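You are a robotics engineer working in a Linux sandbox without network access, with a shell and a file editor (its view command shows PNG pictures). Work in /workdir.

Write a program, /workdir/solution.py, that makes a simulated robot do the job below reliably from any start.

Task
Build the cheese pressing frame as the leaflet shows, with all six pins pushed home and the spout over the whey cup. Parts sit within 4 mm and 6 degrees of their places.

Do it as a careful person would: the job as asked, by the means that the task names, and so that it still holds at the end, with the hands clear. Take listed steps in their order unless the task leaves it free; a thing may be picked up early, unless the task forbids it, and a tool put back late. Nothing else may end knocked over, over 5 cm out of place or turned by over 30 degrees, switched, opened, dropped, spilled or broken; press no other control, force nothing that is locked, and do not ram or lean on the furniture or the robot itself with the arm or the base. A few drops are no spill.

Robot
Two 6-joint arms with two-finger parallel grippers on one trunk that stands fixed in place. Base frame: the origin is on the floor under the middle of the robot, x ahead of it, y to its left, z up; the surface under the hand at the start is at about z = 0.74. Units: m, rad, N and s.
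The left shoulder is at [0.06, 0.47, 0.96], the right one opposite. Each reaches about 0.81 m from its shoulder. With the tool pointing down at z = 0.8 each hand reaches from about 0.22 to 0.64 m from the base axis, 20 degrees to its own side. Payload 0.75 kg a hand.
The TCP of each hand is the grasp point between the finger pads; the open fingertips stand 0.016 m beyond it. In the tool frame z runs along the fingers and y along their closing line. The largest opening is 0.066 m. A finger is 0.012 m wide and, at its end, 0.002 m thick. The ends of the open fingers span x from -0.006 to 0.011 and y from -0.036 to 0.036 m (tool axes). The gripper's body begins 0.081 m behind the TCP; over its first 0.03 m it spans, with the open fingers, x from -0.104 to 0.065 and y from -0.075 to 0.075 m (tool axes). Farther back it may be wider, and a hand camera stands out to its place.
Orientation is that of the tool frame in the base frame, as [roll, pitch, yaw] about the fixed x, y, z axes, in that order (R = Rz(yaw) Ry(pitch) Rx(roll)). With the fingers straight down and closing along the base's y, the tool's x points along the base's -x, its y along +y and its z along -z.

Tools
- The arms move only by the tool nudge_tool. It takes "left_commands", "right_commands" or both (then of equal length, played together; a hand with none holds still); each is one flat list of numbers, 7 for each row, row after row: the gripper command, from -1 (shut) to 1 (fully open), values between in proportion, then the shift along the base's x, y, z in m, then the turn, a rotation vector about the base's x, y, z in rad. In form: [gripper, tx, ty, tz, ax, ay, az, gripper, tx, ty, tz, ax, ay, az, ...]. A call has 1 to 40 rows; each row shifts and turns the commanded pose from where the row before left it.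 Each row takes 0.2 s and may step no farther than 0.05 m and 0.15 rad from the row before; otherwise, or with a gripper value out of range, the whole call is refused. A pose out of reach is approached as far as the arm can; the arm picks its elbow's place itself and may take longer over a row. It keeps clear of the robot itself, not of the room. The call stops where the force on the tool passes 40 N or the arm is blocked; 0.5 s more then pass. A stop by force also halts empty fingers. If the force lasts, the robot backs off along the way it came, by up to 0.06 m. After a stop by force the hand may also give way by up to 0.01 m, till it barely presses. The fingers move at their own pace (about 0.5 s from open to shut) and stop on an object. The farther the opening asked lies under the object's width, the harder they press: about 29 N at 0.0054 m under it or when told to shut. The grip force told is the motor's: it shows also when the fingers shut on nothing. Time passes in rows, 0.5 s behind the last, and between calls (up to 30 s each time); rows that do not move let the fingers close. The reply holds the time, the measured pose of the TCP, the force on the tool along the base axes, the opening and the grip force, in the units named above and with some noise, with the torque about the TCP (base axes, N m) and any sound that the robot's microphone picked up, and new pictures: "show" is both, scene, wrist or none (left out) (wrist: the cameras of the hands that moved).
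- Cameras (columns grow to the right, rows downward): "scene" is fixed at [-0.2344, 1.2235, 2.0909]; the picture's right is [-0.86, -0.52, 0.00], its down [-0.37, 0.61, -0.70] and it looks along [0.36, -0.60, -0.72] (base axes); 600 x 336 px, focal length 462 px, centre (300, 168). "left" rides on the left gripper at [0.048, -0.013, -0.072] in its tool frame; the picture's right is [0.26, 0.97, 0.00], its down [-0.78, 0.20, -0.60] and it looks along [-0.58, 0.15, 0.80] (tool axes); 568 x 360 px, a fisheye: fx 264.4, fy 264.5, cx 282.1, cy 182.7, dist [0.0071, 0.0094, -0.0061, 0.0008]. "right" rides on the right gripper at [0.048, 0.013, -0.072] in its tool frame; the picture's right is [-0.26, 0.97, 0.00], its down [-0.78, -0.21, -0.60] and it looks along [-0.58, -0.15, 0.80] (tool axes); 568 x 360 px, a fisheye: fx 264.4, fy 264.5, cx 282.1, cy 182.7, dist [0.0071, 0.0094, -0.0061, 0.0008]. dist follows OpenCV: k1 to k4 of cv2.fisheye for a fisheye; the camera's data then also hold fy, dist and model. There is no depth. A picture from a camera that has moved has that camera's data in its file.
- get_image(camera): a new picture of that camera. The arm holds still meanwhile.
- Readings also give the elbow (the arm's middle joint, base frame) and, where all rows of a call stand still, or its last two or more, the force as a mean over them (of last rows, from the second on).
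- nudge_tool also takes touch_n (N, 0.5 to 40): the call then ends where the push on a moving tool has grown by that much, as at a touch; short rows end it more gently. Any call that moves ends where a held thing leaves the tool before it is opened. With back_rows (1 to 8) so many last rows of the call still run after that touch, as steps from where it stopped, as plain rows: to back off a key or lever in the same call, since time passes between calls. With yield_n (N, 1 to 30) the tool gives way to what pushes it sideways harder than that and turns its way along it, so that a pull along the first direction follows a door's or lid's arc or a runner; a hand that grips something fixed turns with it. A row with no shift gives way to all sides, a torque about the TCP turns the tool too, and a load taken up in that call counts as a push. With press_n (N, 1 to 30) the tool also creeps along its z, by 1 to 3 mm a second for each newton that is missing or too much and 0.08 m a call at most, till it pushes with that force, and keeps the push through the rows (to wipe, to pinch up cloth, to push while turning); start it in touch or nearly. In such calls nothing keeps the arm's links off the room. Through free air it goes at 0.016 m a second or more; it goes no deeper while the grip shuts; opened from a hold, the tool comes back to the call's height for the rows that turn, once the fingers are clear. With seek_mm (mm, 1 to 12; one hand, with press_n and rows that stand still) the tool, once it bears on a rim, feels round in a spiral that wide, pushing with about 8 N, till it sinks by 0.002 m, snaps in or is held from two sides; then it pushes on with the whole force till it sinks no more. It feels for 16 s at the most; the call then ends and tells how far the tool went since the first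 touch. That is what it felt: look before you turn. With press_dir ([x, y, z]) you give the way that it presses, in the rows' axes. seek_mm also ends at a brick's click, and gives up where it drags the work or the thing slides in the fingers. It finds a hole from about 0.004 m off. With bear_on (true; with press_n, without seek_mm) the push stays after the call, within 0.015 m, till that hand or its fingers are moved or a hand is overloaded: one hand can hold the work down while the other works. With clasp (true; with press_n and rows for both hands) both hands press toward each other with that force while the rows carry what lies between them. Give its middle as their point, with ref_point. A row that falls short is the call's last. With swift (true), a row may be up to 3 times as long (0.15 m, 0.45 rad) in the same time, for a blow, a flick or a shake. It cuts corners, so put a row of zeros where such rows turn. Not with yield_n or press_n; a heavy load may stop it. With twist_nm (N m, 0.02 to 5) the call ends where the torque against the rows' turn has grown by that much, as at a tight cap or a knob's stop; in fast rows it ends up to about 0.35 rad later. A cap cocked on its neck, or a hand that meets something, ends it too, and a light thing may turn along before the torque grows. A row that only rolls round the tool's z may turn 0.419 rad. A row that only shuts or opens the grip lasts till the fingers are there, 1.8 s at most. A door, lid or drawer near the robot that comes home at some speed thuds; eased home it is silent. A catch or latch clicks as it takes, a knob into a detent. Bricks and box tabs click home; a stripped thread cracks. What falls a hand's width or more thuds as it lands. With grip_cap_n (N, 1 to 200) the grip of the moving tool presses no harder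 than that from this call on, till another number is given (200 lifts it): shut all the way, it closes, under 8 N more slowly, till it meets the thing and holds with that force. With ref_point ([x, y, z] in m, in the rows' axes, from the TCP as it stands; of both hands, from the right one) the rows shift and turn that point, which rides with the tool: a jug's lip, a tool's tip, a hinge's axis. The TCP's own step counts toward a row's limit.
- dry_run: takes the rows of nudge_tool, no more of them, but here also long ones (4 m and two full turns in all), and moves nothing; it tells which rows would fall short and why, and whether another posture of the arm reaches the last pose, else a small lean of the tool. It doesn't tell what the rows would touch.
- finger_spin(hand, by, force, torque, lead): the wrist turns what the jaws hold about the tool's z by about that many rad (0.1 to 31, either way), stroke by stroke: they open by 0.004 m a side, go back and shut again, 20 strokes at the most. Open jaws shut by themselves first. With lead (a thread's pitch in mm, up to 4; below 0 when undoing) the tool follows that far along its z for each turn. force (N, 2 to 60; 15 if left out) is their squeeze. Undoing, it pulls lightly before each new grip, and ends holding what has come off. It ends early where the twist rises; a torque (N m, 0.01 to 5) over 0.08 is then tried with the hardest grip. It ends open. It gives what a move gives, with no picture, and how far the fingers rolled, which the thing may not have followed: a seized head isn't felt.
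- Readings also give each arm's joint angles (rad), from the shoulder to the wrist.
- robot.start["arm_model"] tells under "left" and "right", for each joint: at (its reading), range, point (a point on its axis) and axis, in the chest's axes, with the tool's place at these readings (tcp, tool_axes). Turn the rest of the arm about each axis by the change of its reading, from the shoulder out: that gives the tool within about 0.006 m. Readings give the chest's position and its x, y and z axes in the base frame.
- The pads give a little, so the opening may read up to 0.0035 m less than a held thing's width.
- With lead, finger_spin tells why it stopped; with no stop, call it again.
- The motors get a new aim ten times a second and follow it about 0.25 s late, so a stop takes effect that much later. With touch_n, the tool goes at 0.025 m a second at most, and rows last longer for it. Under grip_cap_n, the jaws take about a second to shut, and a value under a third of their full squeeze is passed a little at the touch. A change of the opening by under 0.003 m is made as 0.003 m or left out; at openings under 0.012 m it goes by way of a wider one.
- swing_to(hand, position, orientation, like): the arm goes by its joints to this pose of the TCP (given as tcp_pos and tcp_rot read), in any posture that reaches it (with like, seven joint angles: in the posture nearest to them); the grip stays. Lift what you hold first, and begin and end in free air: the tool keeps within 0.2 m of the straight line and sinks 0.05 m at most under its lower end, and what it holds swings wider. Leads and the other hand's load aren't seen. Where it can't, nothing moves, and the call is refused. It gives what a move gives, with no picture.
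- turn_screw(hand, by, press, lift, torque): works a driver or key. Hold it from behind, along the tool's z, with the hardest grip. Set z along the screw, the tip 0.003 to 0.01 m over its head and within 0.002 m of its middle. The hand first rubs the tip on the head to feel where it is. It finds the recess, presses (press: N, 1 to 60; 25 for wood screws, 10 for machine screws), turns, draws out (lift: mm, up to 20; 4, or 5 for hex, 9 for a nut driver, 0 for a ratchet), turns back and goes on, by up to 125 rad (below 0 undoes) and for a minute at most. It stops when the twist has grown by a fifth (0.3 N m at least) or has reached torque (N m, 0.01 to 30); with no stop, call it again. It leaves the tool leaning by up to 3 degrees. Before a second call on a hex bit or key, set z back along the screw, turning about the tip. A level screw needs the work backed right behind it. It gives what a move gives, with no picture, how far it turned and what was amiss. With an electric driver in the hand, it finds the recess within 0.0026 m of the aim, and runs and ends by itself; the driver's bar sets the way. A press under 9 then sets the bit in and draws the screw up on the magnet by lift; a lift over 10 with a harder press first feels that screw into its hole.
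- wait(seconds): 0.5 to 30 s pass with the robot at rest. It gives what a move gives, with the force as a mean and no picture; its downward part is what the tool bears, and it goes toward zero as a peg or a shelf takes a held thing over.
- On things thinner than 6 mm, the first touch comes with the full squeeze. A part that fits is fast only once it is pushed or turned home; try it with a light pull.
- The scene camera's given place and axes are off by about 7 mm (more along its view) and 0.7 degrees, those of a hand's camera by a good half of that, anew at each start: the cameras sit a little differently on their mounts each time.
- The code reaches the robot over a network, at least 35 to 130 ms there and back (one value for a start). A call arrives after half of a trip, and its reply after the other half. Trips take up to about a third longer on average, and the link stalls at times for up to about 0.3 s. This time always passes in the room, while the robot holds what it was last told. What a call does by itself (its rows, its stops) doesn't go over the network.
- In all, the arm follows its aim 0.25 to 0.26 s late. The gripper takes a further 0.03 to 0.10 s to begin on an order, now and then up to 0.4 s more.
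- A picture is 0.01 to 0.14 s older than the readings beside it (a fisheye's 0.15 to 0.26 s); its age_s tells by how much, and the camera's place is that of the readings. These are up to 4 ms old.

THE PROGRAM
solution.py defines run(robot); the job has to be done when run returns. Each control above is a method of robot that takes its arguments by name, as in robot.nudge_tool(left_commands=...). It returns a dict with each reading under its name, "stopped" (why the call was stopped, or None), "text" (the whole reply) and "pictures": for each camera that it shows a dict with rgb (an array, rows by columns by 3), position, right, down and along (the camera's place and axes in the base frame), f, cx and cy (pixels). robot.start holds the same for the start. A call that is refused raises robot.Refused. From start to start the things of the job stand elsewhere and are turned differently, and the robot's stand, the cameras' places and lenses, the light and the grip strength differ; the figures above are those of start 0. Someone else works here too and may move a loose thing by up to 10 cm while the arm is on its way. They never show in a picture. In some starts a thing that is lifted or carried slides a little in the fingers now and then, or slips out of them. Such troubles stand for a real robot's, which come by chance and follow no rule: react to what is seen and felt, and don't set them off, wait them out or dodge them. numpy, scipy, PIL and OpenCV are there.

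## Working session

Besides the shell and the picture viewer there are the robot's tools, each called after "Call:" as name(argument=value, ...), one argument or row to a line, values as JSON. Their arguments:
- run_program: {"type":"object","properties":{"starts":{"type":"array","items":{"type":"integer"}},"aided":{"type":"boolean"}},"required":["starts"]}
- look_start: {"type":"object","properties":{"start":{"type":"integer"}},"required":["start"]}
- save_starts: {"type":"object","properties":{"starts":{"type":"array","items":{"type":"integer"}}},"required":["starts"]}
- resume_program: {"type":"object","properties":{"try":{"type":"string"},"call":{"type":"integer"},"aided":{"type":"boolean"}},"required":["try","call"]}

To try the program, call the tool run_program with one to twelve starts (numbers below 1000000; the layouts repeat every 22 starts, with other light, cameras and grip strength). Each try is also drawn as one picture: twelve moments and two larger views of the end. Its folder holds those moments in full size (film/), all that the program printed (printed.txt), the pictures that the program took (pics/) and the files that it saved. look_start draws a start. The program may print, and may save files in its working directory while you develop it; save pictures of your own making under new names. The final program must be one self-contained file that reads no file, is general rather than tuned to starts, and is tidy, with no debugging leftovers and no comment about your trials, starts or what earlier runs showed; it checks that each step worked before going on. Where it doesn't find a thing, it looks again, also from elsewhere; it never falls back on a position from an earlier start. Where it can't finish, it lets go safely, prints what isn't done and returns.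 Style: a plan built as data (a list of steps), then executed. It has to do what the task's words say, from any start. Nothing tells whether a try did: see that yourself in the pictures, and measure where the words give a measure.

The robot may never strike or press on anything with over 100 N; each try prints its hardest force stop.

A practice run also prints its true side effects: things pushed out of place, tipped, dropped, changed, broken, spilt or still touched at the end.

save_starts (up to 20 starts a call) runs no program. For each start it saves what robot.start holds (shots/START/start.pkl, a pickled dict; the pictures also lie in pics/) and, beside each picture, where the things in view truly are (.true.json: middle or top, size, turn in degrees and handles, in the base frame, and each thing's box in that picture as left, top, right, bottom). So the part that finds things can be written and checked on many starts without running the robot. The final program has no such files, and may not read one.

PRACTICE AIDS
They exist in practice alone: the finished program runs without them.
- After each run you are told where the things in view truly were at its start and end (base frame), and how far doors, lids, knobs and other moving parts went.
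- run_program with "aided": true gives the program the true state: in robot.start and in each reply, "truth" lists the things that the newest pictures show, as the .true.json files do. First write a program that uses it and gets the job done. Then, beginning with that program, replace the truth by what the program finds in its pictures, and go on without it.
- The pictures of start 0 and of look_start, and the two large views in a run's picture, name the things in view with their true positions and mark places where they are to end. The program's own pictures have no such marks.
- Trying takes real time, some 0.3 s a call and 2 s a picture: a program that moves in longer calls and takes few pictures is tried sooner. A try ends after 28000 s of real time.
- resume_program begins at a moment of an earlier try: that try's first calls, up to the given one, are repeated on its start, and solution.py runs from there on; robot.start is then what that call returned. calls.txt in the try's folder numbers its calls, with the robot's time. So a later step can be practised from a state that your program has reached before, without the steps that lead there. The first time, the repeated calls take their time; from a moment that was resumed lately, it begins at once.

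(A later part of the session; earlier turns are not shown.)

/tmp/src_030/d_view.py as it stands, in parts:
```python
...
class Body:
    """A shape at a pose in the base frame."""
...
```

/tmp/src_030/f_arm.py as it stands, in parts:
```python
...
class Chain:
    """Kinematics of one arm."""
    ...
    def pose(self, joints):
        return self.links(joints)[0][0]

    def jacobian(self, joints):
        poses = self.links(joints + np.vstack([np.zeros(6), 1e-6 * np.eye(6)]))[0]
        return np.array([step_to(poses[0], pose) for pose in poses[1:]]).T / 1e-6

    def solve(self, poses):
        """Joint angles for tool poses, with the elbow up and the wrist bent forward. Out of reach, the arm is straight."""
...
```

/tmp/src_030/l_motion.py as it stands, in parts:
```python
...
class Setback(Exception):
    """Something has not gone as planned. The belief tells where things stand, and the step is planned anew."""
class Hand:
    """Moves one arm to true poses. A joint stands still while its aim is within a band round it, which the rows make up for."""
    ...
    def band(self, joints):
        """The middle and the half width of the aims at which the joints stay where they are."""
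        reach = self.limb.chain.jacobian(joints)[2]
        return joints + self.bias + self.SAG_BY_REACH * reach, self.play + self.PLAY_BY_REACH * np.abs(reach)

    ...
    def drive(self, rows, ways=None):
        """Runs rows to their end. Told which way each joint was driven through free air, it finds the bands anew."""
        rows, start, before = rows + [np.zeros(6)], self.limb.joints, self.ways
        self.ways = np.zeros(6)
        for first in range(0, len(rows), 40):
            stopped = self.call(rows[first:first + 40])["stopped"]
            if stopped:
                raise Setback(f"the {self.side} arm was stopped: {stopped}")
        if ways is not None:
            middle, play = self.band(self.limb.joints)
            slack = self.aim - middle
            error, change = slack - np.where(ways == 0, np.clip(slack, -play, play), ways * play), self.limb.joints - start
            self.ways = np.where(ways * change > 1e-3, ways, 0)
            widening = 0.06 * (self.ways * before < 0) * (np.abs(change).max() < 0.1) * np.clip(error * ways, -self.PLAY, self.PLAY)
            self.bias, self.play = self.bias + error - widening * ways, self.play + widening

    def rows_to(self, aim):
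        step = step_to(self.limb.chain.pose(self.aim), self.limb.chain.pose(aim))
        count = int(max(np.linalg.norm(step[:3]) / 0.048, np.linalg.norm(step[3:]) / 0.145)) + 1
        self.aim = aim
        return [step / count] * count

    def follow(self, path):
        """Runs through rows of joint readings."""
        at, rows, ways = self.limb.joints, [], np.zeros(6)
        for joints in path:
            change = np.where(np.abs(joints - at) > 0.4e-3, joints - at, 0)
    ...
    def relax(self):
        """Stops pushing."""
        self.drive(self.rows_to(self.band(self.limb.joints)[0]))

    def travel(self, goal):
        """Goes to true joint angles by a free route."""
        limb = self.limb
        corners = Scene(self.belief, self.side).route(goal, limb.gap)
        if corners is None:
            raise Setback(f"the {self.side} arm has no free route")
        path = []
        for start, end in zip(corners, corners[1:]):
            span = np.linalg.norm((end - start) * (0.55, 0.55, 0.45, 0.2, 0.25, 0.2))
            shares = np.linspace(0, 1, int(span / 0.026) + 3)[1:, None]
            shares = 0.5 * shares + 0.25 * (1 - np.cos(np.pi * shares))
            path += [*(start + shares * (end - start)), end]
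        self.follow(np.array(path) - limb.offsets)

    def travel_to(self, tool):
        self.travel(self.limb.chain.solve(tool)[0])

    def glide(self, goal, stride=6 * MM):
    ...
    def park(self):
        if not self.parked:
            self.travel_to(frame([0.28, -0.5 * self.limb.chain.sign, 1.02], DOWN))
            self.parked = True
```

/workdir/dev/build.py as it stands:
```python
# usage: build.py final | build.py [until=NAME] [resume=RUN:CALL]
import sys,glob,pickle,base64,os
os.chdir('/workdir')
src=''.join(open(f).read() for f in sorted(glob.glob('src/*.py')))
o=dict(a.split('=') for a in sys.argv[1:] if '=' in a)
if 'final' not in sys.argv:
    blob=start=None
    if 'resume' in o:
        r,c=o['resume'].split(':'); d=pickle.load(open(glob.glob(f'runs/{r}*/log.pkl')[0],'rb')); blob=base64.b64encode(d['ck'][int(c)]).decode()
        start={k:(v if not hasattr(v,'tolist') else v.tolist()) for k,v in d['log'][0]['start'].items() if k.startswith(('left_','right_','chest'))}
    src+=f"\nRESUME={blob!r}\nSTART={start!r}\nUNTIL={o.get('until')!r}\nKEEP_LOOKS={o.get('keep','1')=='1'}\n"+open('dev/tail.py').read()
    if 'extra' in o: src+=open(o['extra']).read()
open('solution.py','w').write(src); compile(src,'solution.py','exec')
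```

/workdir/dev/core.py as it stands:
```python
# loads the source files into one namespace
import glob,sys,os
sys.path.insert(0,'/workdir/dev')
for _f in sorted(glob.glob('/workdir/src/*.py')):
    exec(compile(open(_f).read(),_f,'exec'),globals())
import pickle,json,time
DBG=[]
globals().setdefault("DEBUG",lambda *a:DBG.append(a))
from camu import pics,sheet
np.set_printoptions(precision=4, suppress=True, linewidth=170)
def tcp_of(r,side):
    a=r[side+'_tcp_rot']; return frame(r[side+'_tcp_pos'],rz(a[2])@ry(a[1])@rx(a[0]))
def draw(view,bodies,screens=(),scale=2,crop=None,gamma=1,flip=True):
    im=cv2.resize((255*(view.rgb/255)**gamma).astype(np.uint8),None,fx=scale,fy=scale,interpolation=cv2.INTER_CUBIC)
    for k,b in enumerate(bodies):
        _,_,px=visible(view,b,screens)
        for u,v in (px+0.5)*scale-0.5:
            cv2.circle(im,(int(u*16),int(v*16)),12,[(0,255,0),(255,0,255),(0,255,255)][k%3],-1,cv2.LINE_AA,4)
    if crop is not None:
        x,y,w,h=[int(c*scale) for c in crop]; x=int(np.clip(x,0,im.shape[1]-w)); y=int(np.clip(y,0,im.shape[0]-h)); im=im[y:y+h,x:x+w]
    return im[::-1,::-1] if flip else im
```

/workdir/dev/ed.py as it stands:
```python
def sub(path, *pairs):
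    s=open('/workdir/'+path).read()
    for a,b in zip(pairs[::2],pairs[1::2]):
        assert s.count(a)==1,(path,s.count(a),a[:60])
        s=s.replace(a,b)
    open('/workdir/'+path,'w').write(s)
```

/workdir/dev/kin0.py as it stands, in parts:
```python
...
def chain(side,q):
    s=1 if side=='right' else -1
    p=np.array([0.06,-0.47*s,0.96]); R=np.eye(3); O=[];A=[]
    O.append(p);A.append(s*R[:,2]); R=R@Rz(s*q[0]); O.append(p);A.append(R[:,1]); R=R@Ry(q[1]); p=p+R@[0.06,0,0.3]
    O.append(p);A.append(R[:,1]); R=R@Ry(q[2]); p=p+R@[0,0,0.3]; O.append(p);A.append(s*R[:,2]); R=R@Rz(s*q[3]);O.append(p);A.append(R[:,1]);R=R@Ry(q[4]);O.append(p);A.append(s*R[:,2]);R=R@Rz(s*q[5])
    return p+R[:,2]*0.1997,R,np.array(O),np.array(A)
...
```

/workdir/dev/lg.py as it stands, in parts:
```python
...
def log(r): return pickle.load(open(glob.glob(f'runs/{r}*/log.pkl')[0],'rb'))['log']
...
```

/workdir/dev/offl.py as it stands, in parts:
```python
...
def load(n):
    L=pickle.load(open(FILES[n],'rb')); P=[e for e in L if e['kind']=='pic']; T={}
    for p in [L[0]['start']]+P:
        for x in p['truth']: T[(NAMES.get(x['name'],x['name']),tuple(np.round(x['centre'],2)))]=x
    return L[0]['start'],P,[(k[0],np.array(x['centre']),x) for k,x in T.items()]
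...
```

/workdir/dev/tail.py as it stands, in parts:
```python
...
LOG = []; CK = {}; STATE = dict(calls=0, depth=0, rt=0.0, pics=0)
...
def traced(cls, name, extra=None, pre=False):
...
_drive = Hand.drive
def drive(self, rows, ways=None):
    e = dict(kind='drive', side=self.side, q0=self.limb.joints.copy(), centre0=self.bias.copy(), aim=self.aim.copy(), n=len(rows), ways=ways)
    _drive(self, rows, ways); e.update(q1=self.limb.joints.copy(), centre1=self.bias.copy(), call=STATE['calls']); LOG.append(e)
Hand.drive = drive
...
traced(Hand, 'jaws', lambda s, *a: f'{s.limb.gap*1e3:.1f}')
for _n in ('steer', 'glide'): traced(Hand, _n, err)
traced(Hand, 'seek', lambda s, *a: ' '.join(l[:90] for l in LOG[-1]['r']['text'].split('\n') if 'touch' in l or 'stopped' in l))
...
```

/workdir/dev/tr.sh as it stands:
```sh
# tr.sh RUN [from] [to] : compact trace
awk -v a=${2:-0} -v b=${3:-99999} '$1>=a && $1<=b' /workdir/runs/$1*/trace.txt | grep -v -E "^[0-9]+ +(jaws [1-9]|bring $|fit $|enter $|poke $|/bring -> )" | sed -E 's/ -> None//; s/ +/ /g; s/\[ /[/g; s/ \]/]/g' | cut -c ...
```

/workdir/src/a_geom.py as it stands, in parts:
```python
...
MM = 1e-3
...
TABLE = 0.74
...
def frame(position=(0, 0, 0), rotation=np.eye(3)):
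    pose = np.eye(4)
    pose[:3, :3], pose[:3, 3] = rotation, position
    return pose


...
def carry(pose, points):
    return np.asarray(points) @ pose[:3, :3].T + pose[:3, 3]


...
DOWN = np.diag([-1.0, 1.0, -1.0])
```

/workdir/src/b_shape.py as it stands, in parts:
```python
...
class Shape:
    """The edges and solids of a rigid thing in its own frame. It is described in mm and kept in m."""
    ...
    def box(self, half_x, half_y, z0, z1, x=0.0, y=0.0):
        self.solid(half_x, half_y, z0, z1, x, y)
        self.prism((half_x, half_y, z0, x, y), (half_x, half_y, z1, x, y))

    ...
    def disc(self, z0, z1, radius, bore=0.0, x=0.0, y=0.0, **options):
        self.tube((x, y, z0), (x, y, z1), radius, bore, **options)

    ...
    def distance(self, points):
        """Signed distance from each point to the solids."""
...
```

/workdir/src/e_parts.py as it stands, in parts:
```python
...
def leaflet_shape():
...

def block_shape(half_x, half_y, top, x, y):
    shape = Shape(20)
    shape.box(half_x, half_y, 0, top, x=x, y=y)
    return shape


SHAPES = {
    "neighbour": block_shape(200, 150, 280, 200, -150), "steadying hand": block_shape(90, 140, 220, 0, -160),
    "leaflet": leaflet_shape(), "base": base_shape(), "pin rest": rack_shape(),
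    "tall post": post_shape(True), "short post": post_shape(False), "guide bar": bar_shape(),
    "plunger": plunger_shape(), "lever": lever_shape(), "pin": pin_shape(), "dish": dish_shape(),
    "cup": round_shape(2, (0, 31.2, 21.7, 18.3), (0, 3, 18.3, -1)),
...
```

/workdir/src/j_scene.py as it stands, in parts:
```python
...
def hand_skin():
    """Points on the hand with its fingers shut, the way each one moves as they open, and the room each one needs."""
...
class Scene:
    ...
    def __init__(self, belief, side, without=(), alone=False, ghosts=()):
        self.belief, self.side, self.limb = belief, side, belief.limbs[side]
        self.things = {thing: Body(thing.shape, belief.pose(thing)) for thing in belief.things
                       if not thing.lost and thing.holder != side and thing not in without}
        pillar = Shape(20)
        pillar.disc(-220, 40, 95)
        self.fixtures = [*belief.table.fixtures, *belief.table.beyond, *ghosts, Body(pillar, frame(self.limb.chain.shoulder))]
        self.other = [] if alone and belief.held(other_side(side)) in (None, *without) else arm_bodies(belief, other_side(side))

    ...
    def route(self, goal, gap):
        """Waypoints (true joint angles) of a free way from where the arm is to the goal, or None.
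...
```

```bash
cd /workdir && cat > /tmp/f.py <<'EOF'
import sys; sys.path.insert(0,'/workdir/dev')
from core import *
out=pickle.load(open('/workdir/runs/033_start33/dry.pkl','rb'))
P,O,N=hand_skin()
for ys in ((-0.25,-0.1,0.03),(-0.4,),(-0.55,)):
    pts=[];lim=[]
    for side,x,y,R,z,r in out:
        if y in ys and 'row 1:' not in r and ('body' in r or 'every' in r):
            p=carry(frame([x,y,z],R),P); pts.append(p)
            if 'body' in r: lim.append((x,y,p))
    p=np.vstack(pts)
    print(ys,'lowest z at x:',[(int(a*1e3),int((p[(p[:,0]>=a)&(p[:,0]<a+0.01),2].min()-TABLE)*1e3)) for a in np.arange(0.06,0.26,0.01) if ((p[:,0]>=a)&(p[:,0]<a+0.01)).any()])
    for X,Z,M in ((0.2,0.06,0.03),(0.18,0.05,0.04),(0.17,0.04,0.05),(0.19,0.055,0.035)):
        d=[np.hypot(np.maximum(q[:,0]-X,0),np.maximum(q[:,2]-TABLE-Z,0)).min()-M for x,y,q in lim]
        print('  ',X,Z,M,(np.array(d)*1e3).round().astype(int))
EOF
python /tmp/f.py
```

```text
(-0.25, -0.1, 0.03) lowest z at x: [(60, 135), (69, 141), (79, 127), (89, 122), (99, 105), (109, 109), (119, 92), (129, 92), (139, 84), (149, 73), (159, 54), (169, 30), (179, -22), (189, -24), (199, -22), (209, -24), (219, -22), (229, -24), (239, -22), (249, -26)]
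   0.2 0.06 0.03 [  3   3   3 -30 -28 -18   3   3   3 -30 -28 -17   3   3   3   3   3   3 -10 -19   3   3   3   3 -10 -19   3   3   4   4  -4 -26 -20 -10  -6   4   4  -4 -24 -20 -10  -6
   4   4  -4 -26 -20 -10   4   4   4   4   4   4]
   0.18 0.05 0.04 [  3   3   3 -31 -18 -12   3   3   3 -31 -18 -10   3   3   3   3   3   6   2  -7   3   3   3   6   2  -7   3   3   4   4  -4 -15  -9  -5  -6   4   4  -4 -14  -9  -5  -6
   4   4  -4 -15  -9  -5   4   4   4   4   4   4]
   0.17 0.04 0.05 [  3   3   3 -29 -16 -12   3   3   3 -29 -16 -10   3   3   3   3   4  10   6  -4   3   3   4  10   6  -4   3   3   4   4  -3 -11  -5  -5  -6   4   4  -3  -9  -5  -5  -6
   4   4  -3 -11  -5  -5   4   4   4   4   4   4]
   0.19 0.055 0.035 [  3   3   3 -35 -23 -12   3   3   3 -35 -23 -11   3   3   3   3   3   4  -4 -13   3   3   3   4  -4 -13   3   3   4   4  -4 -21 -15  -5  -6   4   4  -4 -19 -15  -5  -6
   4   4  -4 -21 -15  -5   4   4   4   4   4   4]
(-0.4,) lowest z at x: [(60, 226), (69, 212), (79, 193), (89, 169), (99, 152), (109, 152), (119, 135), (129, 119), (139, 102), (149, 88), (159, 83), (169, 78), (179, -22), (189, -24), (199, -22), (209, -24), (219, -22), (229, -24), (239, -22), (249, -26)]
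   0.2 0.06 0.03 [ 68  13 -30 -28 -18  75  62  28  -6 -19  72  21  10   1  -6  69  39]
   0.18 0.05 0.04 [ 68  13 -30 -18 -12  75  62  30   6  -7  72  25  20  13  -6  69  39]
   0.17 0.04 0.05 [ 68  13 -28 -16 -12  75  62  33  10  -4  73  28  24  13  -6  69  39]
   0.19 0.055 0.035 [ 68  13 -35 -23 -12  75  62  28   0 -13  72  22  15   7  -6  69  39]
(-0.55,) lowest z at x: [(60, 220), (69, 196), (79, 179), (89, 177), (99, 160), (109, 166), (119, 153), (129, 143), (139, 124), (149, 100), (159, 83), (169, 78), (179, -22), (189, -24), (199, -22), (209, -24), (219, -22), (229, -24), (239, -22), (249, -26)]
   0.2 0.06 0.03 [ 69  25 -24 -23 -18  66  44  19 -10 -19  48  29  26  26  -6  70  44]
   0.18 0.05 0.04 [ 69  25 -20 -12 -12  66  44  22   2  -7  48  32  34  38  -6  70  44]
   0.17 0.04 0.05 [ 69  25 -16 -10 -12  66  44  24   6  -4  49  35  38  42  -6  70  44]
   0.19 0.055 0.035 [ 69  25 -24 -17 -12  66  44  20  -4 -13  48  30  30  32  -6  70  44]
```

```bash
cd /workdir && python - <<'EOF'
import sys; sys.path.insert(0,'dev')
from ed import sub
sub('src/j_scene.py','''        pillar = Shape(20)
        pillar.disc(-220, 40, 95)
        self.fixtures = [*belief.table.fixtures, *belief.table.beyond, *ghosts, Body(pillar, frame(self.limb.chain.shoulder))]
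''','''        self.fixtures = [*belief.table.fixtures, *belief.table.beyond, *ghosts, Body(SHAPES["robot"], frame(self.limb.chain.shoulder))]
''')
sub('src/e_parts.py','''def block_shape(''','''def robot_shape():
    """What an arm keeps clear of, seen from its shoulder: its pillar, and the beam that carries both arms."""
    shape = Shape(50)
    shape.disc(-220, 40, 95)
    shape.box(102, 125, -300, -50)
    shape.box(128, 1000, -300, -117)
    return shape


def block_shape(''','''    "leaflet": leaflet_shape(), ''','''    "robot": robot_shape(), "leaflet": leaflet_shape(), ''')
EOF
cat > /tmp/f.py <<'EOF'
import sys; sys.path.insert(0,'/workdir/dev')
from core import *
out=pickle.load(open('/workdir/runs/033_start33/dry.pkl','rb'))
P,O,N=hand_skin(); sh=np.array([0.06,-0.47,0.9601]); row=[]
for side,x,y,R,z,r in out:
    if 'row 1:' not in r and ('body' in r or 'every' in r):
        d=(SHAPES['robot'].distance(carry(frame([x,y,max(z,0.756)],R),P+O*0.066)-sh)-N).min()
        row.append((('B' if 'body' in r else 'f'),int(d*1e3)))
print('blocked',[d for k,d in row if k=='B']); print('free',[d for k,d in row if k=='f' and d<20])
EOF
python /tmp/f.py; sed -n 1,98p src/b_shape.py | grep -n "def \|class "
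```

```text
blocked [-24, -29, -26, -15, -20, -25, -34, -34, -19, -20, -10, -10, -10, -12, -20, -20, -10, -10, -10, -12, -20, -20, -10, -10, -34, -29, -18, -13, -14, -34, -23, -22, -11, -14, -10, -10, -10, -10, -13, -14, -10, -10, -10, -10, -13, -14, -10, -10, -50, -48, -41, -30, -33, -52, -56, -49, -37, -33, -9, -9, -11, -12, -15, -23, -23, -9, -9, -11, -12, -15, -23, -23, -9, -9, -11, -12, -15, -23, -9, 2, -9, 2, -9, -9, -9, -9, -9, -9]
free [-1, 18, -1, 18, -1, 18, -1, 18, -8, 11, -8, 11, -8, 11, -8, 11, -27, -14, -1, -27, -14, -1, -7, 2, -7, 2, -7, 2, -7, 2]
5:class Shape:
8:    def __init__(self, spacing=2.0):
13:    def _add(self, points, tangents):
17:    def _stations(self, length):
21:    def line(self, a, b):
25:    def square(self, half_x, half_y, z, x=0.0, y=0.0):
31:    def prism(self, low, high):
36:    def circle(self, centre, axis, radius):
41:    def solid(self, half_x, half_y, z0, z1, x=0.0, y=0.0):
46:    def hull(self, corners):
50:    def box(self, half_x, half_y, z0, z1, x=0.0, y=0.0):
54:    def outline(self, a, b, radius_a, radius_b):
60:    def tube(self, a, b, radius, bore=0.0, ends=(True, True), sides=True):
71:    def disc(self, z0, z1, radius, bore=0.0, x=0.0, y=0.0, **options):
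74:    def edges(self, eye):
88:    def skeleton(self):
94:    def ball(self):
```

```bash
cd /workdir && cat > dev/bias.py <<'EOF'
from core import *
np.set_printoptions(precision=0,suppress=True,linewidth=200)
for r in sys.argv[1:]:
    for f in sorted(glob.glob(f'/workdir/runs/{r}*/log.pkl')):
        L=pickle.load(open(f,'rb'))['log']; rows=[]
        for e in L:
            if e['kind']=='drive' and e['ways'] is not None and 'q1' in e:
                c=Chain(e['side'],np.array([0,0,.96])); d=e['centre1']-e['centre0']; t=c.jacobian(e['q1'])[:3]@d
                rows.append((e['call'],e['side'][0],e['n'],np.abs(d).max()*1e3,np.linalg.norm(t)*1e3,d*1e3,e['centre1']*1e3,c.pose(e['q1'])[:3,3]*100))
        big=[x for x in rows if x[2]>14]; print(f[14:26],len(big),'long: joint',np.percentile([x[3] for x in big],[50,80,95,100]),'tcp',np.percentile([x[4] for x in big],[50,80,95,100]), 'bias',np.percentile([np.abs(x[6]) for x in rows],[90],axis=0))
        for x in rows:
            if x[3]>28 and r!='031' or r=='031' and x[3]>28 and x[0]<620: print('  ',*x[:3],x[5],'->',x[6],x[7])
EOF
python dev/bias.py 027 030 031 | head -40
```

```text
027_start33/ 16 long: joint [28. 40. 56. 56.] tcp [ 6.  8. 11. 11.] bias [[10. 30. 30. 29. 36. 37.]]
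   229 l 34 [ 20.  24.   5. -27. -24.  37.] -> [ 20.  24.   5. -27. -24.  37.] [25. 17. 84.]
   242 l 17 [-12. -19.  34.   7. -38. -13.] -> [  8.   4.  34. -22. -63.  25.] [33.  5. 80.]
   255 l 45 [ 21.  17. -12.  -4.  40.   3.] -> [ 26.  15.  31. -24. -30.  30.] [ 28.  50. 102.]
   271 r 64 [  1. -12.  36. -23. -40.  18.] -> [ -1.  -3.  22. -10. -33.   3.] [40.  9. 82.]
   322 r 48 [ -5.  15. -28.   6.  41.  -4.] -> [ -1.  16. -24.   8.  19.  -8.] [42.  6. 88.]
   337 l 26 [-34.  19. -38.  48.  29. -56.] -> [ -8.  34.  -7.  24.  -0. -26.] [44. 41. 82.]
   350 l 30 [ -2. -21.  31.   1. -22.  16.] -> [-10.   8.  21.  27. -22. -15.] [ 43.   8. 100.]
   372 l 45 [ 37.   4.   6. -56. -12.  55.] -> [ 29.  13.  30. -25. -35.  31.] [ 28.  49. 102.]
030_start33/ 16 long: joint [32. 56. 67. 80.] tcp [ 9. 13. 20. 23.] bias [[10. 22. 21. 32. 17. 33.]]
   372 l 43 [ 35.  15.   3. -55.  -9.  53.] -> [ 27.  24.  27. -23. -32.  29.] [ 28.  49. 103.]
   387 r 16 [  3.  13. -13.  -7.  31.   2.] -> [ -2.  22. -12.   3.  17.  -6.] [34. -3. 92.]
   432 l 50 [-20.  -4. -45.   5.  45.  -9.] -> [  7.  20. -18. -18.  13.  21.] [31. -0. 80.]
   465 l 21 [ -4. -16.  -4.  12.  -1. -30.] -> [  4.  12.   2.   4.   3. -18.] [48. 21. 99.]
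   467 l 34 [ 1. 28. -7. -1. 12. 36.] -> [ 5. 39. -5.  3. 15. 17.] [37. 14. 97.]
   501 l 42 [  1. -38.  29.  13. -62. -30.] -> [  4.  -2.  26.  18. -55. -18.] [36. 36. 81.]
   515 l 40 [-13.  -5.  -3.  14.  80. -23.] -> [ -6.  11.  18.  48.  18. -57.] [ 45.   6. 103.]
   530 l 30 [ -2. -30.  -3.   7. -34.  18.] -> [ -8.  10.  10.  42. -12. -40.] [54. 15. 79.]
   542 l 21 [  0. -41.  56. -19. -23.  25.] -> [ -7. -19.  63.  32. -47. -26.] [ 43.   1. 100.]
   556 l 9 [ -3. -25.  48.  -1. -30.   3.] -> [ -8. -15.  91.  32. -59. -26.] [ 42.  10. 116.]
   560 l 41 [ 37.  36. -57. -55.  30.  57.] -> [ 30.  21.  34. -23. -29.  31.] [ 27.  49. 101.]
031_start33/ 28 long: joint [ 482. 3483. 3830. 3913.] tcp [ 19.  61. 134. 855.] bias [[  381.  1569.  1363.   592.  1156. 18563.]]
   530 l 29 [ 32. -27.  20. -61. -58.  82.] -> [ 26.  13.  33. -26. -36.  24.] [ 27.  49. 102.]
   543 r 37 [  7.  20. -43.   5.  13. -41.] -> [ 20.  34. -49. -12.  13. -24.] [23.  3. 79.]
   545 r 5 [  6.  54. -40.   1. -25. -27.] -> [ 26.  88. -90. -11. -13. -51.] [23.  3. 79.]
   549 r 12 [  -5.   -6.  145.   -0. -113.   25.] -> [  22.   82.   55.  -11. -126.  -26.] [22.  6. 91.]
   552 r 51 [ 23. -75. 137.   1. -58.   1.] -> [  45.    7.  192.  -10. -184.  -25.] [ 31. -51. 104.]
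   566 l 47 [ -2.  22. -48. -15.  67.  22.] -> [ 10.  32. -34. -40.  21.  44.] [ 34. -12.  78.]
   575 l 55 [ 13. -17.  50.   5. -47. -10.] -> [ 23.  13.  33. -25. -34.  26.] [ 28.  50. 103.]
   576 r 31 [ -15.  139. -188.  103.   58. -143.] -> [  30.  146.    5.   93. -126. -168.] [ 33. -19.  82.]
   580 r 13 [  3.  15. -29.  -9.  26.   3.] -> [  34.  161.  -25.   84.  -99. -165.] [ 35. -14.  77.]
   605 r 35 [ -4. -39.  66.   6. -37.  -1.] -> [ -3. -33.  79.  18. -40. -11.] [ 43.   3. 100.]
   618 l 58 [-26.   6. -42.  48.  23. -18.] -> [ -4.  19.  -8.  23. -11.   7.] [22.  0. 83.]
```

```bash
cd /workdir && python - <<'EOF'
import sys; sys.path.insert(0,'dev')
from ed import sub
sub('src/l_motion.py','''        """Runs rows to their end. Told which way each joint was driven through free air, it finds the bands anew."""
        rows, start, before = rows + [np.zeros(6)], self.limb.joints, self.ways
        self.ways = np.zeros(6)
''','''        """Runs rows to their end. Told which way each joint was driven through free air, it checks where they have got to."""
        rows, start, before = rows + [np.zeros(6)], self.limb.joints, self.ways
        self.ways = np.zeros(6)
''','''        if ways is not None:
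            middle, play = self.band(self.limb.joints)
            slack = self.aim - middle
            error, change = slack - np.where(ways == 0, np.clip(slack, -play, play), ways * play), self.limb.joints - start
            self.ways = np.where(ways * change > 1e-3, ways, 0)
            widening = 0.06 * (self.ways * before < 0) * (np.abs(change).max() < 0.1) * np.clip(error * ways, -self.PLAY, self.PLAY)
            self.bias, self.play = self.bias + error - widening * ways, self.play + widening
''','''        if ways is not None:
            self.settle(ways, before, self.limb.joints - start)

    def settle(self, ways, before, change):
        """Finds the bands anew. What stays the same from place to place is an error of the aim itself."""
        middle, play = self.band(self.limb.joints)
        slack, far = self.aim - middle, min(np.abs(change).max() / 0.6, 1)
        error = slack - np.where(ways == 0, np.clip(slack, -play, play), ways * play)
        if np.linalg.norm(self.limb.chain.jacobian(self.limb.joints)[:3] @ error) > (9 + 30 * far) * MM:
            self.relax()
            self.aim = self.band(self.limb.joints)[0]
            raise Setback(f"the {self.side} arm was held up")
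        self.ways = np.where(ways * change > 1e-3, ways, 0)
        widening = 0.06 * (self.ways * before < 0) * (far < 0.17) * np.clip(error * ways, -self.PLAY, self.PLAY)
        bias = self.bias + error - widening * ways
        self.bias, self.play = np.clip(bias * (1 - 0.45 * far), -0.035, 0.035), self.play + widening
        self.aim = self.aim + self.bias - bias
''','''        self.follow(np.array(path) - limb.offsets)
''','''        path = np.array(path) - limb.offsets
        for leg in np.split(path, [-6] if len(path) > 14 and exact else []):
            self.follow(leg)
''','''    def travel(self, goal):
        """Goes to true joint angles by a free route."""
''','''    def travel(self, goal, exact=False):
        """Goes to true joint angles by a free route. To be exact, it takes stock shortly before the end."""
''','''    def travel_to(self, tool):
        self.travel(self.limb.chain.solve(tool)[0])
''','''    def travel_to(self, tool):
        self.travel(self.limb.chain.solve(tool)[0], True)
''','''            self.travel_to(frame([0.28, -0.5 * self.limb.chain.sign, 1.02], DOWN))
''','''            self.travel(self.limb.chain.solve(frame([0.28, -0.5 * self.limb.chain.sign, 1.02], DOWN))[0])
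''')
sub('dev/tail.py','''    _drive(self, rows, ways); e.update(q1=self.limb.joints.copy(), centre1=self.bias.copy(), call=STATE['calls']); LOG.append(e)''',
'''    _drive(self, rows, ways); e.update(q1=self.limb.joints.copy(), centre1=self.bias + e['aim'] - self.aim, bias=self.bias.copy(), call=STATE['calls']); LOG.append(e)''',
"for _n in ('steer', 'glide'): traced(Hand, _n, err)","for _n in ('steer', 'glide', 'travel_to'): traced(Hand, _n, err)")
EOF
python dev/build.py resume=030:529
```

```text
(no output)
```

Call:
resume_program(
  try="030_start33",
  call=529,
)

```text
start 33: the program ran to its end; ended at 1666 s after 318 calls; force stops 0; side effects: none; picture: runs/034_start33/film.png
truly, at the start (base frame, m): tall post middle [0.583, 0.375, 0.753], turned 78.0 degrees; short post middle [0.522, 0.37, 0.753], turned 90.0 degrees; spouted dish middle [0.561, -0.198, 0.754], turned 6.0 degrees; baby cheese mould middle [0.681, -0.279, 0.77], turned 107.0 degrees; blue follower middle [0.376, -0.14, 0.755], turned -164.0 degrees; guide bar middle [0.451, 0.373, 0.749], turned -88.0 degrees; forked plunger middle [0.315, 0.296, 0.75], turned -127.0 degrees; press lever middle [0.557, 0.125, 0.751], turned -67.0 degrees; weight peg middle [0.447, -0.447, 0.78], turned -175.0 degrees; knobbed pin middle [0.424, 0.178, 0.748], turned -96.0 degrees; knobbed pin middle [0.274, 0.023, 0.748], turned -134.0 degrees; knobbed pin middle [0.343, -0.018, 0.748], turned -149.0 degrees; knobbed pin middle [0.26, -0.405, 0.75], turned 32.0 degrees; knobbed pin middle [0.267, -0.343, 0.756], turned -104.0 degrees; knobbed pin middle [0.389, -0.362, 0.748], turned -123.0 degrees; large iron weight middle [0.497, -0.327, 0.748], turned -112.0 degrees
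truly, at the end (base frame, m): tall post middle [0.43, 0.133, 0.859], turned 90.0 degrees; short post middle [0.43, -0.036, 0.838], turned 90.0 degrees; spouted dish middle [0.413, 0.052, 0.775], turned -94.0 degrees; baby cheese mould middle [0.43, 0.052, 0.794], turned 132.0 degrees; blue follower middle [0.431, 0.052, 0.821], turned 83.0 degrees; guide bar middle [0.43, 0.049, 0.885], turned -90.0 degrees; forked plunger middle [0.43, 0.049, 0.895], turned 91.0 degrees; press lever middle [0.429, 0.012, 0.937], turned -91.0 degrees; knobbed pin middle [0.425, 0.13, 0.942], turned -90.0 degrees; knobbed pin middle [0.426, -0.036, 0.902], turned -92.0 degrees; knobbed pin middle [0.426, 0.133, 0.903], turned -91.0 degrees; knobbed pin middle [0.42, -0.035, 0.782], turned -89.0 degrees; knobbed pin middle [0.427, 0.046, 0.939], turned -87.0 degrees; knobbed pin middle [0.419, 0.135, 0.783], turned -89.0 degrees; large iron weight middle [0.428, -0.107, 0.954], turned -104.0 degrees; middling iron weight middle [0.428, -0.107, 0.97], turned -110.0 degrees
lever: the left arm has no free route
lever: the left arm has no free route
lever: the left arm has no free route
lever: the left arm has no free route
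lever: the left arm has no free route
lever: the left arm has no free route
lever: the left arm has no free route
lever: the left arm has no free route
lever: the left arm has no free route
lever: the left arm has no free route
calls 847 pics 60 real 1224 s, in calls 1079 s; lever@529 lever@552 lever@567 lever@568 lever@569 lever@570 lever@571 lever@572 lever@573 lever@574 lever@575 lever@576 lever@585 pivotpin@617 plungerpi@657 plungerpi@682 peg@718 largeweig@747 middlingw@783 smallweig@815
```

```bash
cd /workdir
bash dev/tr.sh 034 552 570 | head -32; echo ...;  bash dev/tr.sh 034 600 850 | grep -v -E "jaws|glide|steer|STEP" | cut -c1-130
```

```text
552 look l 1 dtool [-0.3 0.1 -0.1]
552 ==== STEP lever call 552
552 next_move lever -> move lever 2.1 via [29.3 -6. 74.] 
552 take lever left c0.0+0.0 w11 gap31 z[0 -21 -98] x[0 98 -21] at[0 -27 20] True
554 travel_to err[1.6 0.3 0. -0.1 -0.2 0.2]
556 look l 5 dtool [0.3 0.4 0.3]
558 glide err[-0. 1.4 -0.3 0.2 0.3 0.1]
559 look l 3 dtool [-0.5 0.9 0.3]
560 glide err[0.4 -0.3 -0.2 0.2 0. -0.3]
561 steer err[-0.8 -0.3 0.2 0.2 0. -0.4]
562 steer err[0.3 -0.7 0.5 0.2 -0. -0.4]
563 jaws 0.0m 9.8
564 jaws 0.0m 9.8
565 glide err[0.2 -1.2 -0.4 -0.3 -0. -0.]
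566 look l 4 held:True dtool [-0.2 0.8 0.2] dheld [-0.5 0.3 1. 0.7 -0.5 -0.1]
566 put lever [29.3 -6. 74.]
566 travel_to !! Setback('the left arm has no free route')
566 /bring !! Setback('the left arm has no free route')
566 /put !! Setback('the left arm has no free route')
567 jaws 0.0m 9.8
567 ==== STEP lever call 567
567 next_move lever -> move lever 2.1 via [28.8 -5.9 74.] 
567 put lever [28.8 -5.9 74.]
567 travel_to !! Setback('the left arm has no free route')
567 /bring !! Setback('the left arm has no free route')
567 /put !! Setback('the left arm has no free route')
568 jaws 0.0m 9.8
568 ==== STEP lever call 568
568 next_move lever -> move lever 2.1 via [29.9 -3.6 74.] 
568 put lever [29.9 -3.6 74.]
568 travel_to !! Setback('the left arm has no free route')
568 /bring !! Setback('the left arm has no free route')
...
600 look r 6 held:True dtool [0.4 -0.2 -0.7] dheld [1.3 -0. -1.3 -0. 1.5 0.2]
602 travel_to err[0. -0.9 -0.1 -0.2 0.1 -0.1]
603 look r 9 held:True dtool [-0.6 0.5 -0.4] dheld [-1.5 -0.2 1.2 -0.1 -1.4 -0.3]
605 look r 9 held:True dtool [-0.5 -0.6 -0.6] dheld [0. 0. 0. -0.1 0. -0.]
611 push 0.4N err[0.3 2.3 6.4 0.8 -0.3 0.1]
612 push 2.5N err[-0.9 -0.1 0.6 -0.1 0.2 0.2]
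613 push 2.5N err[-0.7 -1.5 -6.3 -0.7 0.4 0.]
613 slide 16.8m -> 9.6m 
614 push 0.4N err[-0.8 0.1 -2.6 -0.1 0.2 -0.3]
614 slide 2.0m -> -0.8m 
615 look r 8 held:True dtool [-0.4 -0.8 -0.1] dheld [0.4 0. 0.2 -0. 0.1 0.]
617 next_move pin -> move pin 0.1 
617 take pin left c0.0+0.0 w16 gap36 z[50 0 -87] x[-87 0 -50] at[-16 0 12] True
619 travel_to err[-0.8 0.9 -0.5 0.2 0.2 -0.1]
621 look l 8 -pin rest -pin dtool [-0.8 0.5 0.2]
624 look l 9 dtool [-0.4 0.6 0.3]
631 look l 6 held:True dtool [-0.4 0.2 0.2] dheld [0.2 -0.1 -0.4 -0. 0.4 -0.]
634 travel_to err[0.7 0.7 -1.7 0.3 0.2 0.2]
635 look l 13 held:True dtool [-0.7 0.4 -0.2] dheld [-0. -0. 0. 0. -0.5 0.1]
637 look l 13 held:True dtool [-0.6 0.3 -0.1] dheld [0.2 -0.1 -0.3 0. 0.1 0.1]
642 push 0.4N err[1.4 -0.1 -0.2 -0.1 0.2 0.4]
643 push 0.4N err[0.7 -0.6 0. -0.1 -0. -0.]
643 slide 25.0m -> 25.3m 
644 push 0.4N err[1.2 -0.6 0.3 -0.1 -0.2 0.2]
645 push 0.4N err[1.1 -0.6 -0.3 -0.1 -0.1 0.3]
646 push 4.0N err[0.3 -0.3 0.2 -0.2 -0.1 0.]
647 push 4.0N err[-1.5 -0.8 -0.1 -0.2 0. -0.]
648 push 7.4N err[-1.1 -1.3 0.2 -0.4 0.1 0.1]
649 push 8.0N err[-1.2 -1.2 0.2 -0.6 0.2 0.3]
649 slide -9.0m -> -1.0m 
653 look l 11 dtool [-1.7 0.4 -0.4]
653 review -> True off[-2.5 -0. 0.5] rot[0.1 -0.6 0.] h2.5
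657 look r 8 dtool [0.1 -0.8 -0.8]
657 review -> True off[0.6 -1.2 -2.] rot[0.4 0.2 1.] h-1.4
657 next_move pin -> move pin 3.5 via [34.2 -19.2 74.8] 
657 take pin right c1.5+0.4 w22 gap33 z[0 0 -100] x[0 100 0] at[-11 -3 20] MK True
660 travel_to err[0.3 -1.1 -0.8 -0.3 0.1 -0.1]
662 look r 4 dtool [-0.6 -0.9 -0.4]
665 look r 3 dtool [-0.5 -0.7 -0.5]
672 look r 4 held:True dtool [-0.3 -0.3 -0.6] dheld [0.1 -0.4 -1.2 3.8 0.5 -1.]
672 put pin [34.2 -19.2 74.8]
675 travel_to err[-0.7 -0.6 0.5 -0.2 0. -0.4]
676 look r 3 held:True dtool [0. 0.1 -0.7] dheld [0.1 -0. -0.1 0.3 -0.1 0.1]
678 push 0.7N err[-0.3 -0.4 0.8 -0.1 0.1 0.1]
682 look r 3 dtool [-0. -1.3 0.3]
682 next_move pin -> move pin 0.1 
682 take pin right c0.0+0.0 w16 gap36 z[50 0 -87] x[-87 0 -50] at[-16 0 12] True
685 travel_to err[0.1 -0.3 -0.7 0. -0. 0.1]
687 look r 4 dtool [-1.5 -0. -0.4]
690 look r 3 dtool [-1.7 0.2 -0.9]
697 look r 3 held:True dtool [-1.7 1. -1.1] dheld [-1.2 0.1 -0.1 0.1 -0.5 0.2]
699 travel_to err[0.1 0.4 -0.3 -0.1 0. -0.]
700 look r 16 held:True dtool [0.1 0.2 1.] dheld [0.5 0.1 -0.8 -0. 0. -0.1]
702 look r 17 held:True dtool [-0.9 -0.5 0.] dheld [-0.1 0. 0.1 -0. 0. -0.]
707 push 0.4N err[0.3 0.9 0.5 0. 0.1 0.]
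708 push 0.4N err[2.5 -0.4 0.6 0.1 -0. 0.1]
708 slide 25.0m -> 22.5m 
709 push 0.4N err[1.2 -1. -0.1 0. -0.2 0.1]
710 push 0.4N err[1.9 -0.7 -0.1 0.2 -0.1 -0.2]
711 push 4.0N err[4.8 -3.2 1.3 0.1 -0.2 -0.5]
712 push 4.0N err[-2.5 -0. 1.5 0.1 0.1 -0.1]
713 push 7.4N err[-0.1 0.9 2.1 0.5 -0. 0.2]
714 push 7.4N err[-1.1 1. 2.2 0.5 0.1 0.]
714 slide -9.0m -> -7.9m 
718 look r 15 dtool [0.7 0.5 0.1]
718 review -> True off[-3.1 0.5 0.2] rot[-0.3 -1.6 0.6] h3.1
718 next_move peg -> move peg 0.0 
718 take peg right c0.0+0.0 w10 gap30 z[0 21 -98] x[0 98 21] at[0 -4 52] True
720 travel_to err[-0.2 -0.9 0.6 -0.1 -0.2 -0.1]
722 look r 3 dtool [-0.5 -0.4 -0.4]
725 look r 3 dtool [-0.5 -0.9 -1.3]
732 look r 2 held:True dtool [0.3 -0.4 -0.5] dheld [0.5 0.2 -1.4 -0. -0.7 -0.]
734 travel_to err[0.2 -0.3 0.3 -0.2 -0.1 0.3]
735 look r 10 held:True dtool [0.2 0.2 -0.4] dheld [0.1 -0. -0.3 0.1 -0.1 0.]
737 look r 10 held:True dtool [-0.4 -0.6 -0.2] dheld [0. -0. 0. 0. 0. 0.]
742 push 0.4N err[-0.8 -0.5 -3.5 -0.2 0.2 0.1]
742 slide 7.2m -> 3.7m 
743 push 1.5N err[-0.7 -0.6 0.3 -0.2 0.1 0.3]
743 slide -1.0m -> -0.7m 
747 look r 8 dtool [0.1 0.2 -0.7]
747 review -> True off[-0.2 -0.4 2.2] rot[0.4 -0.9 -0.] h2.2
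747 next_move large weight -> move large weight 0.0 
747 take large weight right c0.0+0.0 w54 gap66 z[0 21 -98] x[0 98 21] at[0 -5 18] True
749 travel_to err[-1.2 2.1 0.1 -0.1 0. -0.1]
751 look r 2 dtool [-0.6 -0.5 -0.4]
754 look r 2 dtool [-0. -0.4 -0.2]
761 look r 2 held:True dtool [-0.4 -0.4 -0.9] dheld [-0. -0.2 -1.1 0.9 -1.1 0.2]
763 travel_to err[0. 0.7 -0.9 0.1 0.3 0.1]
764 look r 11 held:True dtool [0.6 -0. -0.4] dheld [-0.1 -0. 0.1 0.3 -0.1 0.1]
766 look r 11 held:True dtool [-0.4 0.2 -0.3] dheld [-0. -0. 0. 0.1 -0.2 0.]
771 push 0.4N err[-1.2 -0.4 -1.3 0.2 -0.3 -0.1]
771 slide 53.5m -> 52.2m 
772 push 0.4N err[-1. -0.7 -1.6 0.1 -0.2 -0.2]
773 push 0.4N err[-0.5 -0.8 -3.4 -0.1 0. 0.1]
774 push 1.5N err[-1.4 -1.3 -2.5 -0.2 0.2 0.4]
774 slide -1.0m -> -3.4m 
778 look r 12 dtool [-0. 1.4 -0.5]
781 look r 13 dtool [-0.4 0.5 -0.3]
783 look r 9 dtool [-0.3 1.9 1.7]
783 review -> True off[-0. -1. -1.6] rot[0.7 -0. 0.] h-1.6
783 next_move middling weight -> move middling weight 1.1 
783 take middling weight right c0.5+0.1 w44 gap55 z[0 50 -87] x[0 -87 -50] at[0 -3 20] True
785 travel_to err[-0.7 0.6 -0.7 -0.3 0.3 0.]
786 look r 8 dtool [-0.6 -1.1 -0.5]
789 look r 5 dtool [-0.5 -1.6 -0.7]
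796 look r 2 held:True dtool [0.1 -1. -0.6] dheld [-1.1 -0. 0. -0.1 0. 0.]
798 travel_to err[0.3 0.5 0.2 0.1 -0.2 0.1]
799 look r 7 held:True dtool [-0.1 1.9 0.7] dheld [-0.1 -0. -0.1 0. -0.1 -0.]
801 look r 7 held:True dtool [-0.3 -0.8 -0.4] dheld [-0. 0. 0. -0. 0. 0.]
808 push 0.4N err[-0.4 -0.3 -0.8 0. 0.1 -0.2]
808 slide 37.5m -> 36.8m 
809 push 0.4N err[-0.5 -0.9 -0.6 -0. -0. -0.1]
810 push 0.4N err[-0.6 -1.4 -1.2 -0. -0. -0.2]
811 push 1.5N err[0.9 -0.3 0.8 0.2 -0. -0.3]
811 slide -1.0m -> -0.2m 
815 look r 13 dtool [-1.3 0.8 -0.2]
815 review -> True off[0.4 -0.1 -1.5] rot[-0.3 0.4 0.] h-1.5
815 next_move small weight -> move small weight 0.6 
815 take small weight right c0.0+0.1 w34 gap54 z[0 50 -87] x[0 87 50] at[0 -9 17] True
817 travel_to err[0.7 -0.8 -0.5 -0.4 -0.2 -0.1]
819 look r 2 dtool [-0.7 1. -0.1]
822 look r 2 dtool [0.2 -0. -0.]
829 look r 2 held:True dtool [0.1 -0.6 -1.] dheld [0.9 -0.2 -0.1 0.7 0.1 0.4]
831 travel_to err[-1. 0.7 -0.5 0.1 0. -0.]
832 look r 9 held:True dtool [-0.9 1. -0.2] dheld [-0. -0. 0.1 0.1 0.2 0.]
834 look r 9 held:True dtool [-0.9 0.6 -0.7] dheld [0. 0. 0.1 -0.1 0.3 -0.]
839 push 0.4N err[-1. -0.3 -2.9 -0.3 0.2 0.4]
839 slide 21.5m -> 18.6m 
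840 push 0.4N err[-0.5 -0.2 -2.4 -0.2 0.3 0.4]
841 push 1.5N err[0.3 -0.5 -1.6 -0.1 -0. 0.2]
841 slide -1.0m -> -2.6m 
845 look r 12 dtool [-0.4 0.6 0.1]
845 review -> True off[-0.2 -0.1 0.7] rot[0.1 -0.1 -0.] h0.7
```

View /workdir/runs/034_start33/film.png

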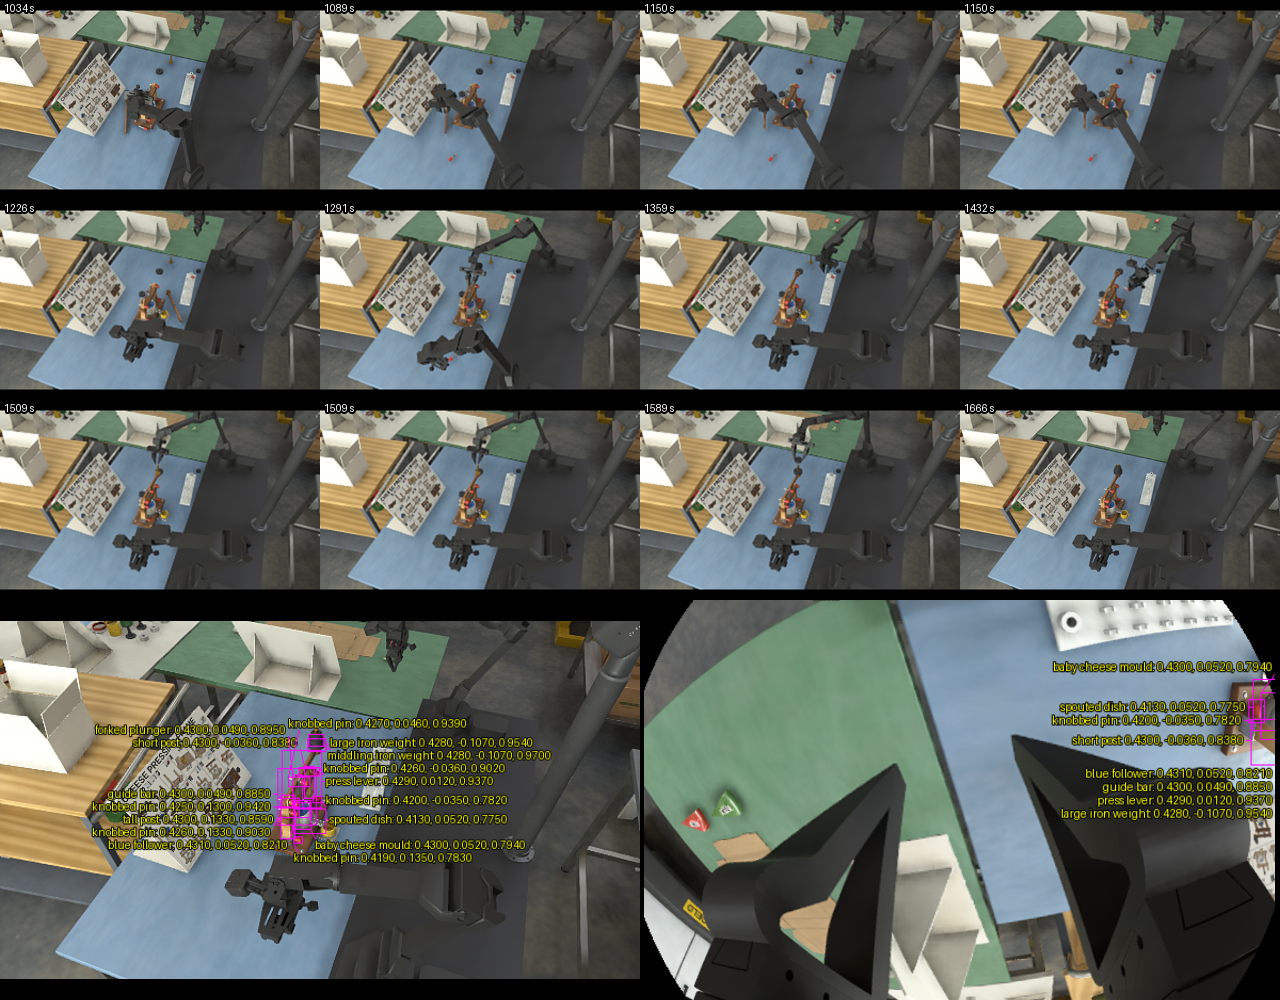

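```bash
cd /workdir && python - <<'EOF'
import pickle,glob,collections
c=collections.Counter()
for f in sorted(glob.glob('runs/0[23]*/log.pkl')):
    try: L=pickle.load(open(f,'rb'))['log']
    except Exception: continue
    for e in L:
        for k,v in (e.get('r') or {}).items():
            if not k.startswith(('left_','right_','chest')) and k not in('stopped','clock','text','stops so far','truth'): c[(f[5:8],k[:40],str(v)[:60])]+=1
for k,v in list(c.items())[:30]: print(k,v)
EOF
sed -n 1,200p dev/lg.py | grep -n "f=\|'f'\|w=" | head; python dev/lg.py 034 653 718 781 783 raw s=1
```

```text
('025', 'right joints allow a turn about the tool', '[0.698, -5.236]') 3
('025', 'taken', '') 16
('025', 'right joints allow a turn about the tool', '[0.698, -5.411]') 2
('025', 'right joints allow a turn about the tool', '[0.524, -5.411]') 2
('025', 'right joints allow a turn about the tool', '[0.524, -5.585]') 3
('025', 'right joints allow a turn about the tool', '[1.047, -2.793]') 1
('025', 'right joints allow a turn about the tool', '[1.047, -4.887]') 7
('025', 'right joints allow a turn about the tool', '[1.222, -4.887]') 6
('025', 'right joints allow a turn about the tool', '[1.222, -4.712]') 5
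('025', 'right joints allow a turn about the tool', '[2.618, -3.316]') 1
('025', 'right joints allow a turn about the tool', '[3.142, -2.967]') 1
('025', "left joints allow a turn about the tool'", '[2.443, -3.491]') 3
('025', "left joints allow a turn about the tool'", '[2.618, -3.491]') 7
('025', "left joints allow a turn about the tool'", '[1.745, -4.189]') 9
('025', "left joints allow a turn about the tool'", '[2.618, -3.316]') 1
('025', "left joints allow a turn about the tool'", '[2.793, -3.142]') 1
('025', 'right joints allow a turn about the tool', '[1.745, -4.189]') 15
('025', 'right joints allow a turn about the tool', '[1.92, -4.189]') 6
('027', 'right joints allow a turn about the tool', '[2.618, -3.316]') 1
('027', 'right joints allow a turn about the tool', '[2.967, -2.967]') 1
('027', "left joints allow a turn about the tool'", '[2.443, -3.491]') 3
('027', 'taken', '') 38
('027', "left joints allow a turn about the tool'", '[2.618, -3.491]') 7
('027', "left joints allow a turn about the tool'", '[1.222, -4.712]') 3
('027', "left joints allow a turn about the tool'", '[1.396, -4.712]') 6
('027', "left joints allow a turn about the tool'", '[2.793, -3.316]') 1
('027', "left joints allow a turn about the tool'", '[2.793, -3.142]') 2
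('027', 'right joints allow a turn about the tool', '[1.745, -4.189]') 15
('027', 'right joints allow a turn about the tool', '[1.92, -4.189]') 9
('027', 'right joints allow a turn about the tool', '[4.363, -1.571]') 1
17:    st=dict(L[0]['start']); st['pictures']={s:dict(rgb=np.zeros((8,8,3)),f=1,cx=0,cy=0,position=[0,0,0],right=EX,down=EY,along=EZ) for s in SIDES}
20:    # lg.py RUN calls... [s=scale] [raw] [f=kind:x,y,z] [w=W,H]
22:    f=o.get('f'); f=f and (f.split(':')[0].replace('_',' '),eval(f.split(':')[1]) if ':' in f else (0,0,0))
```

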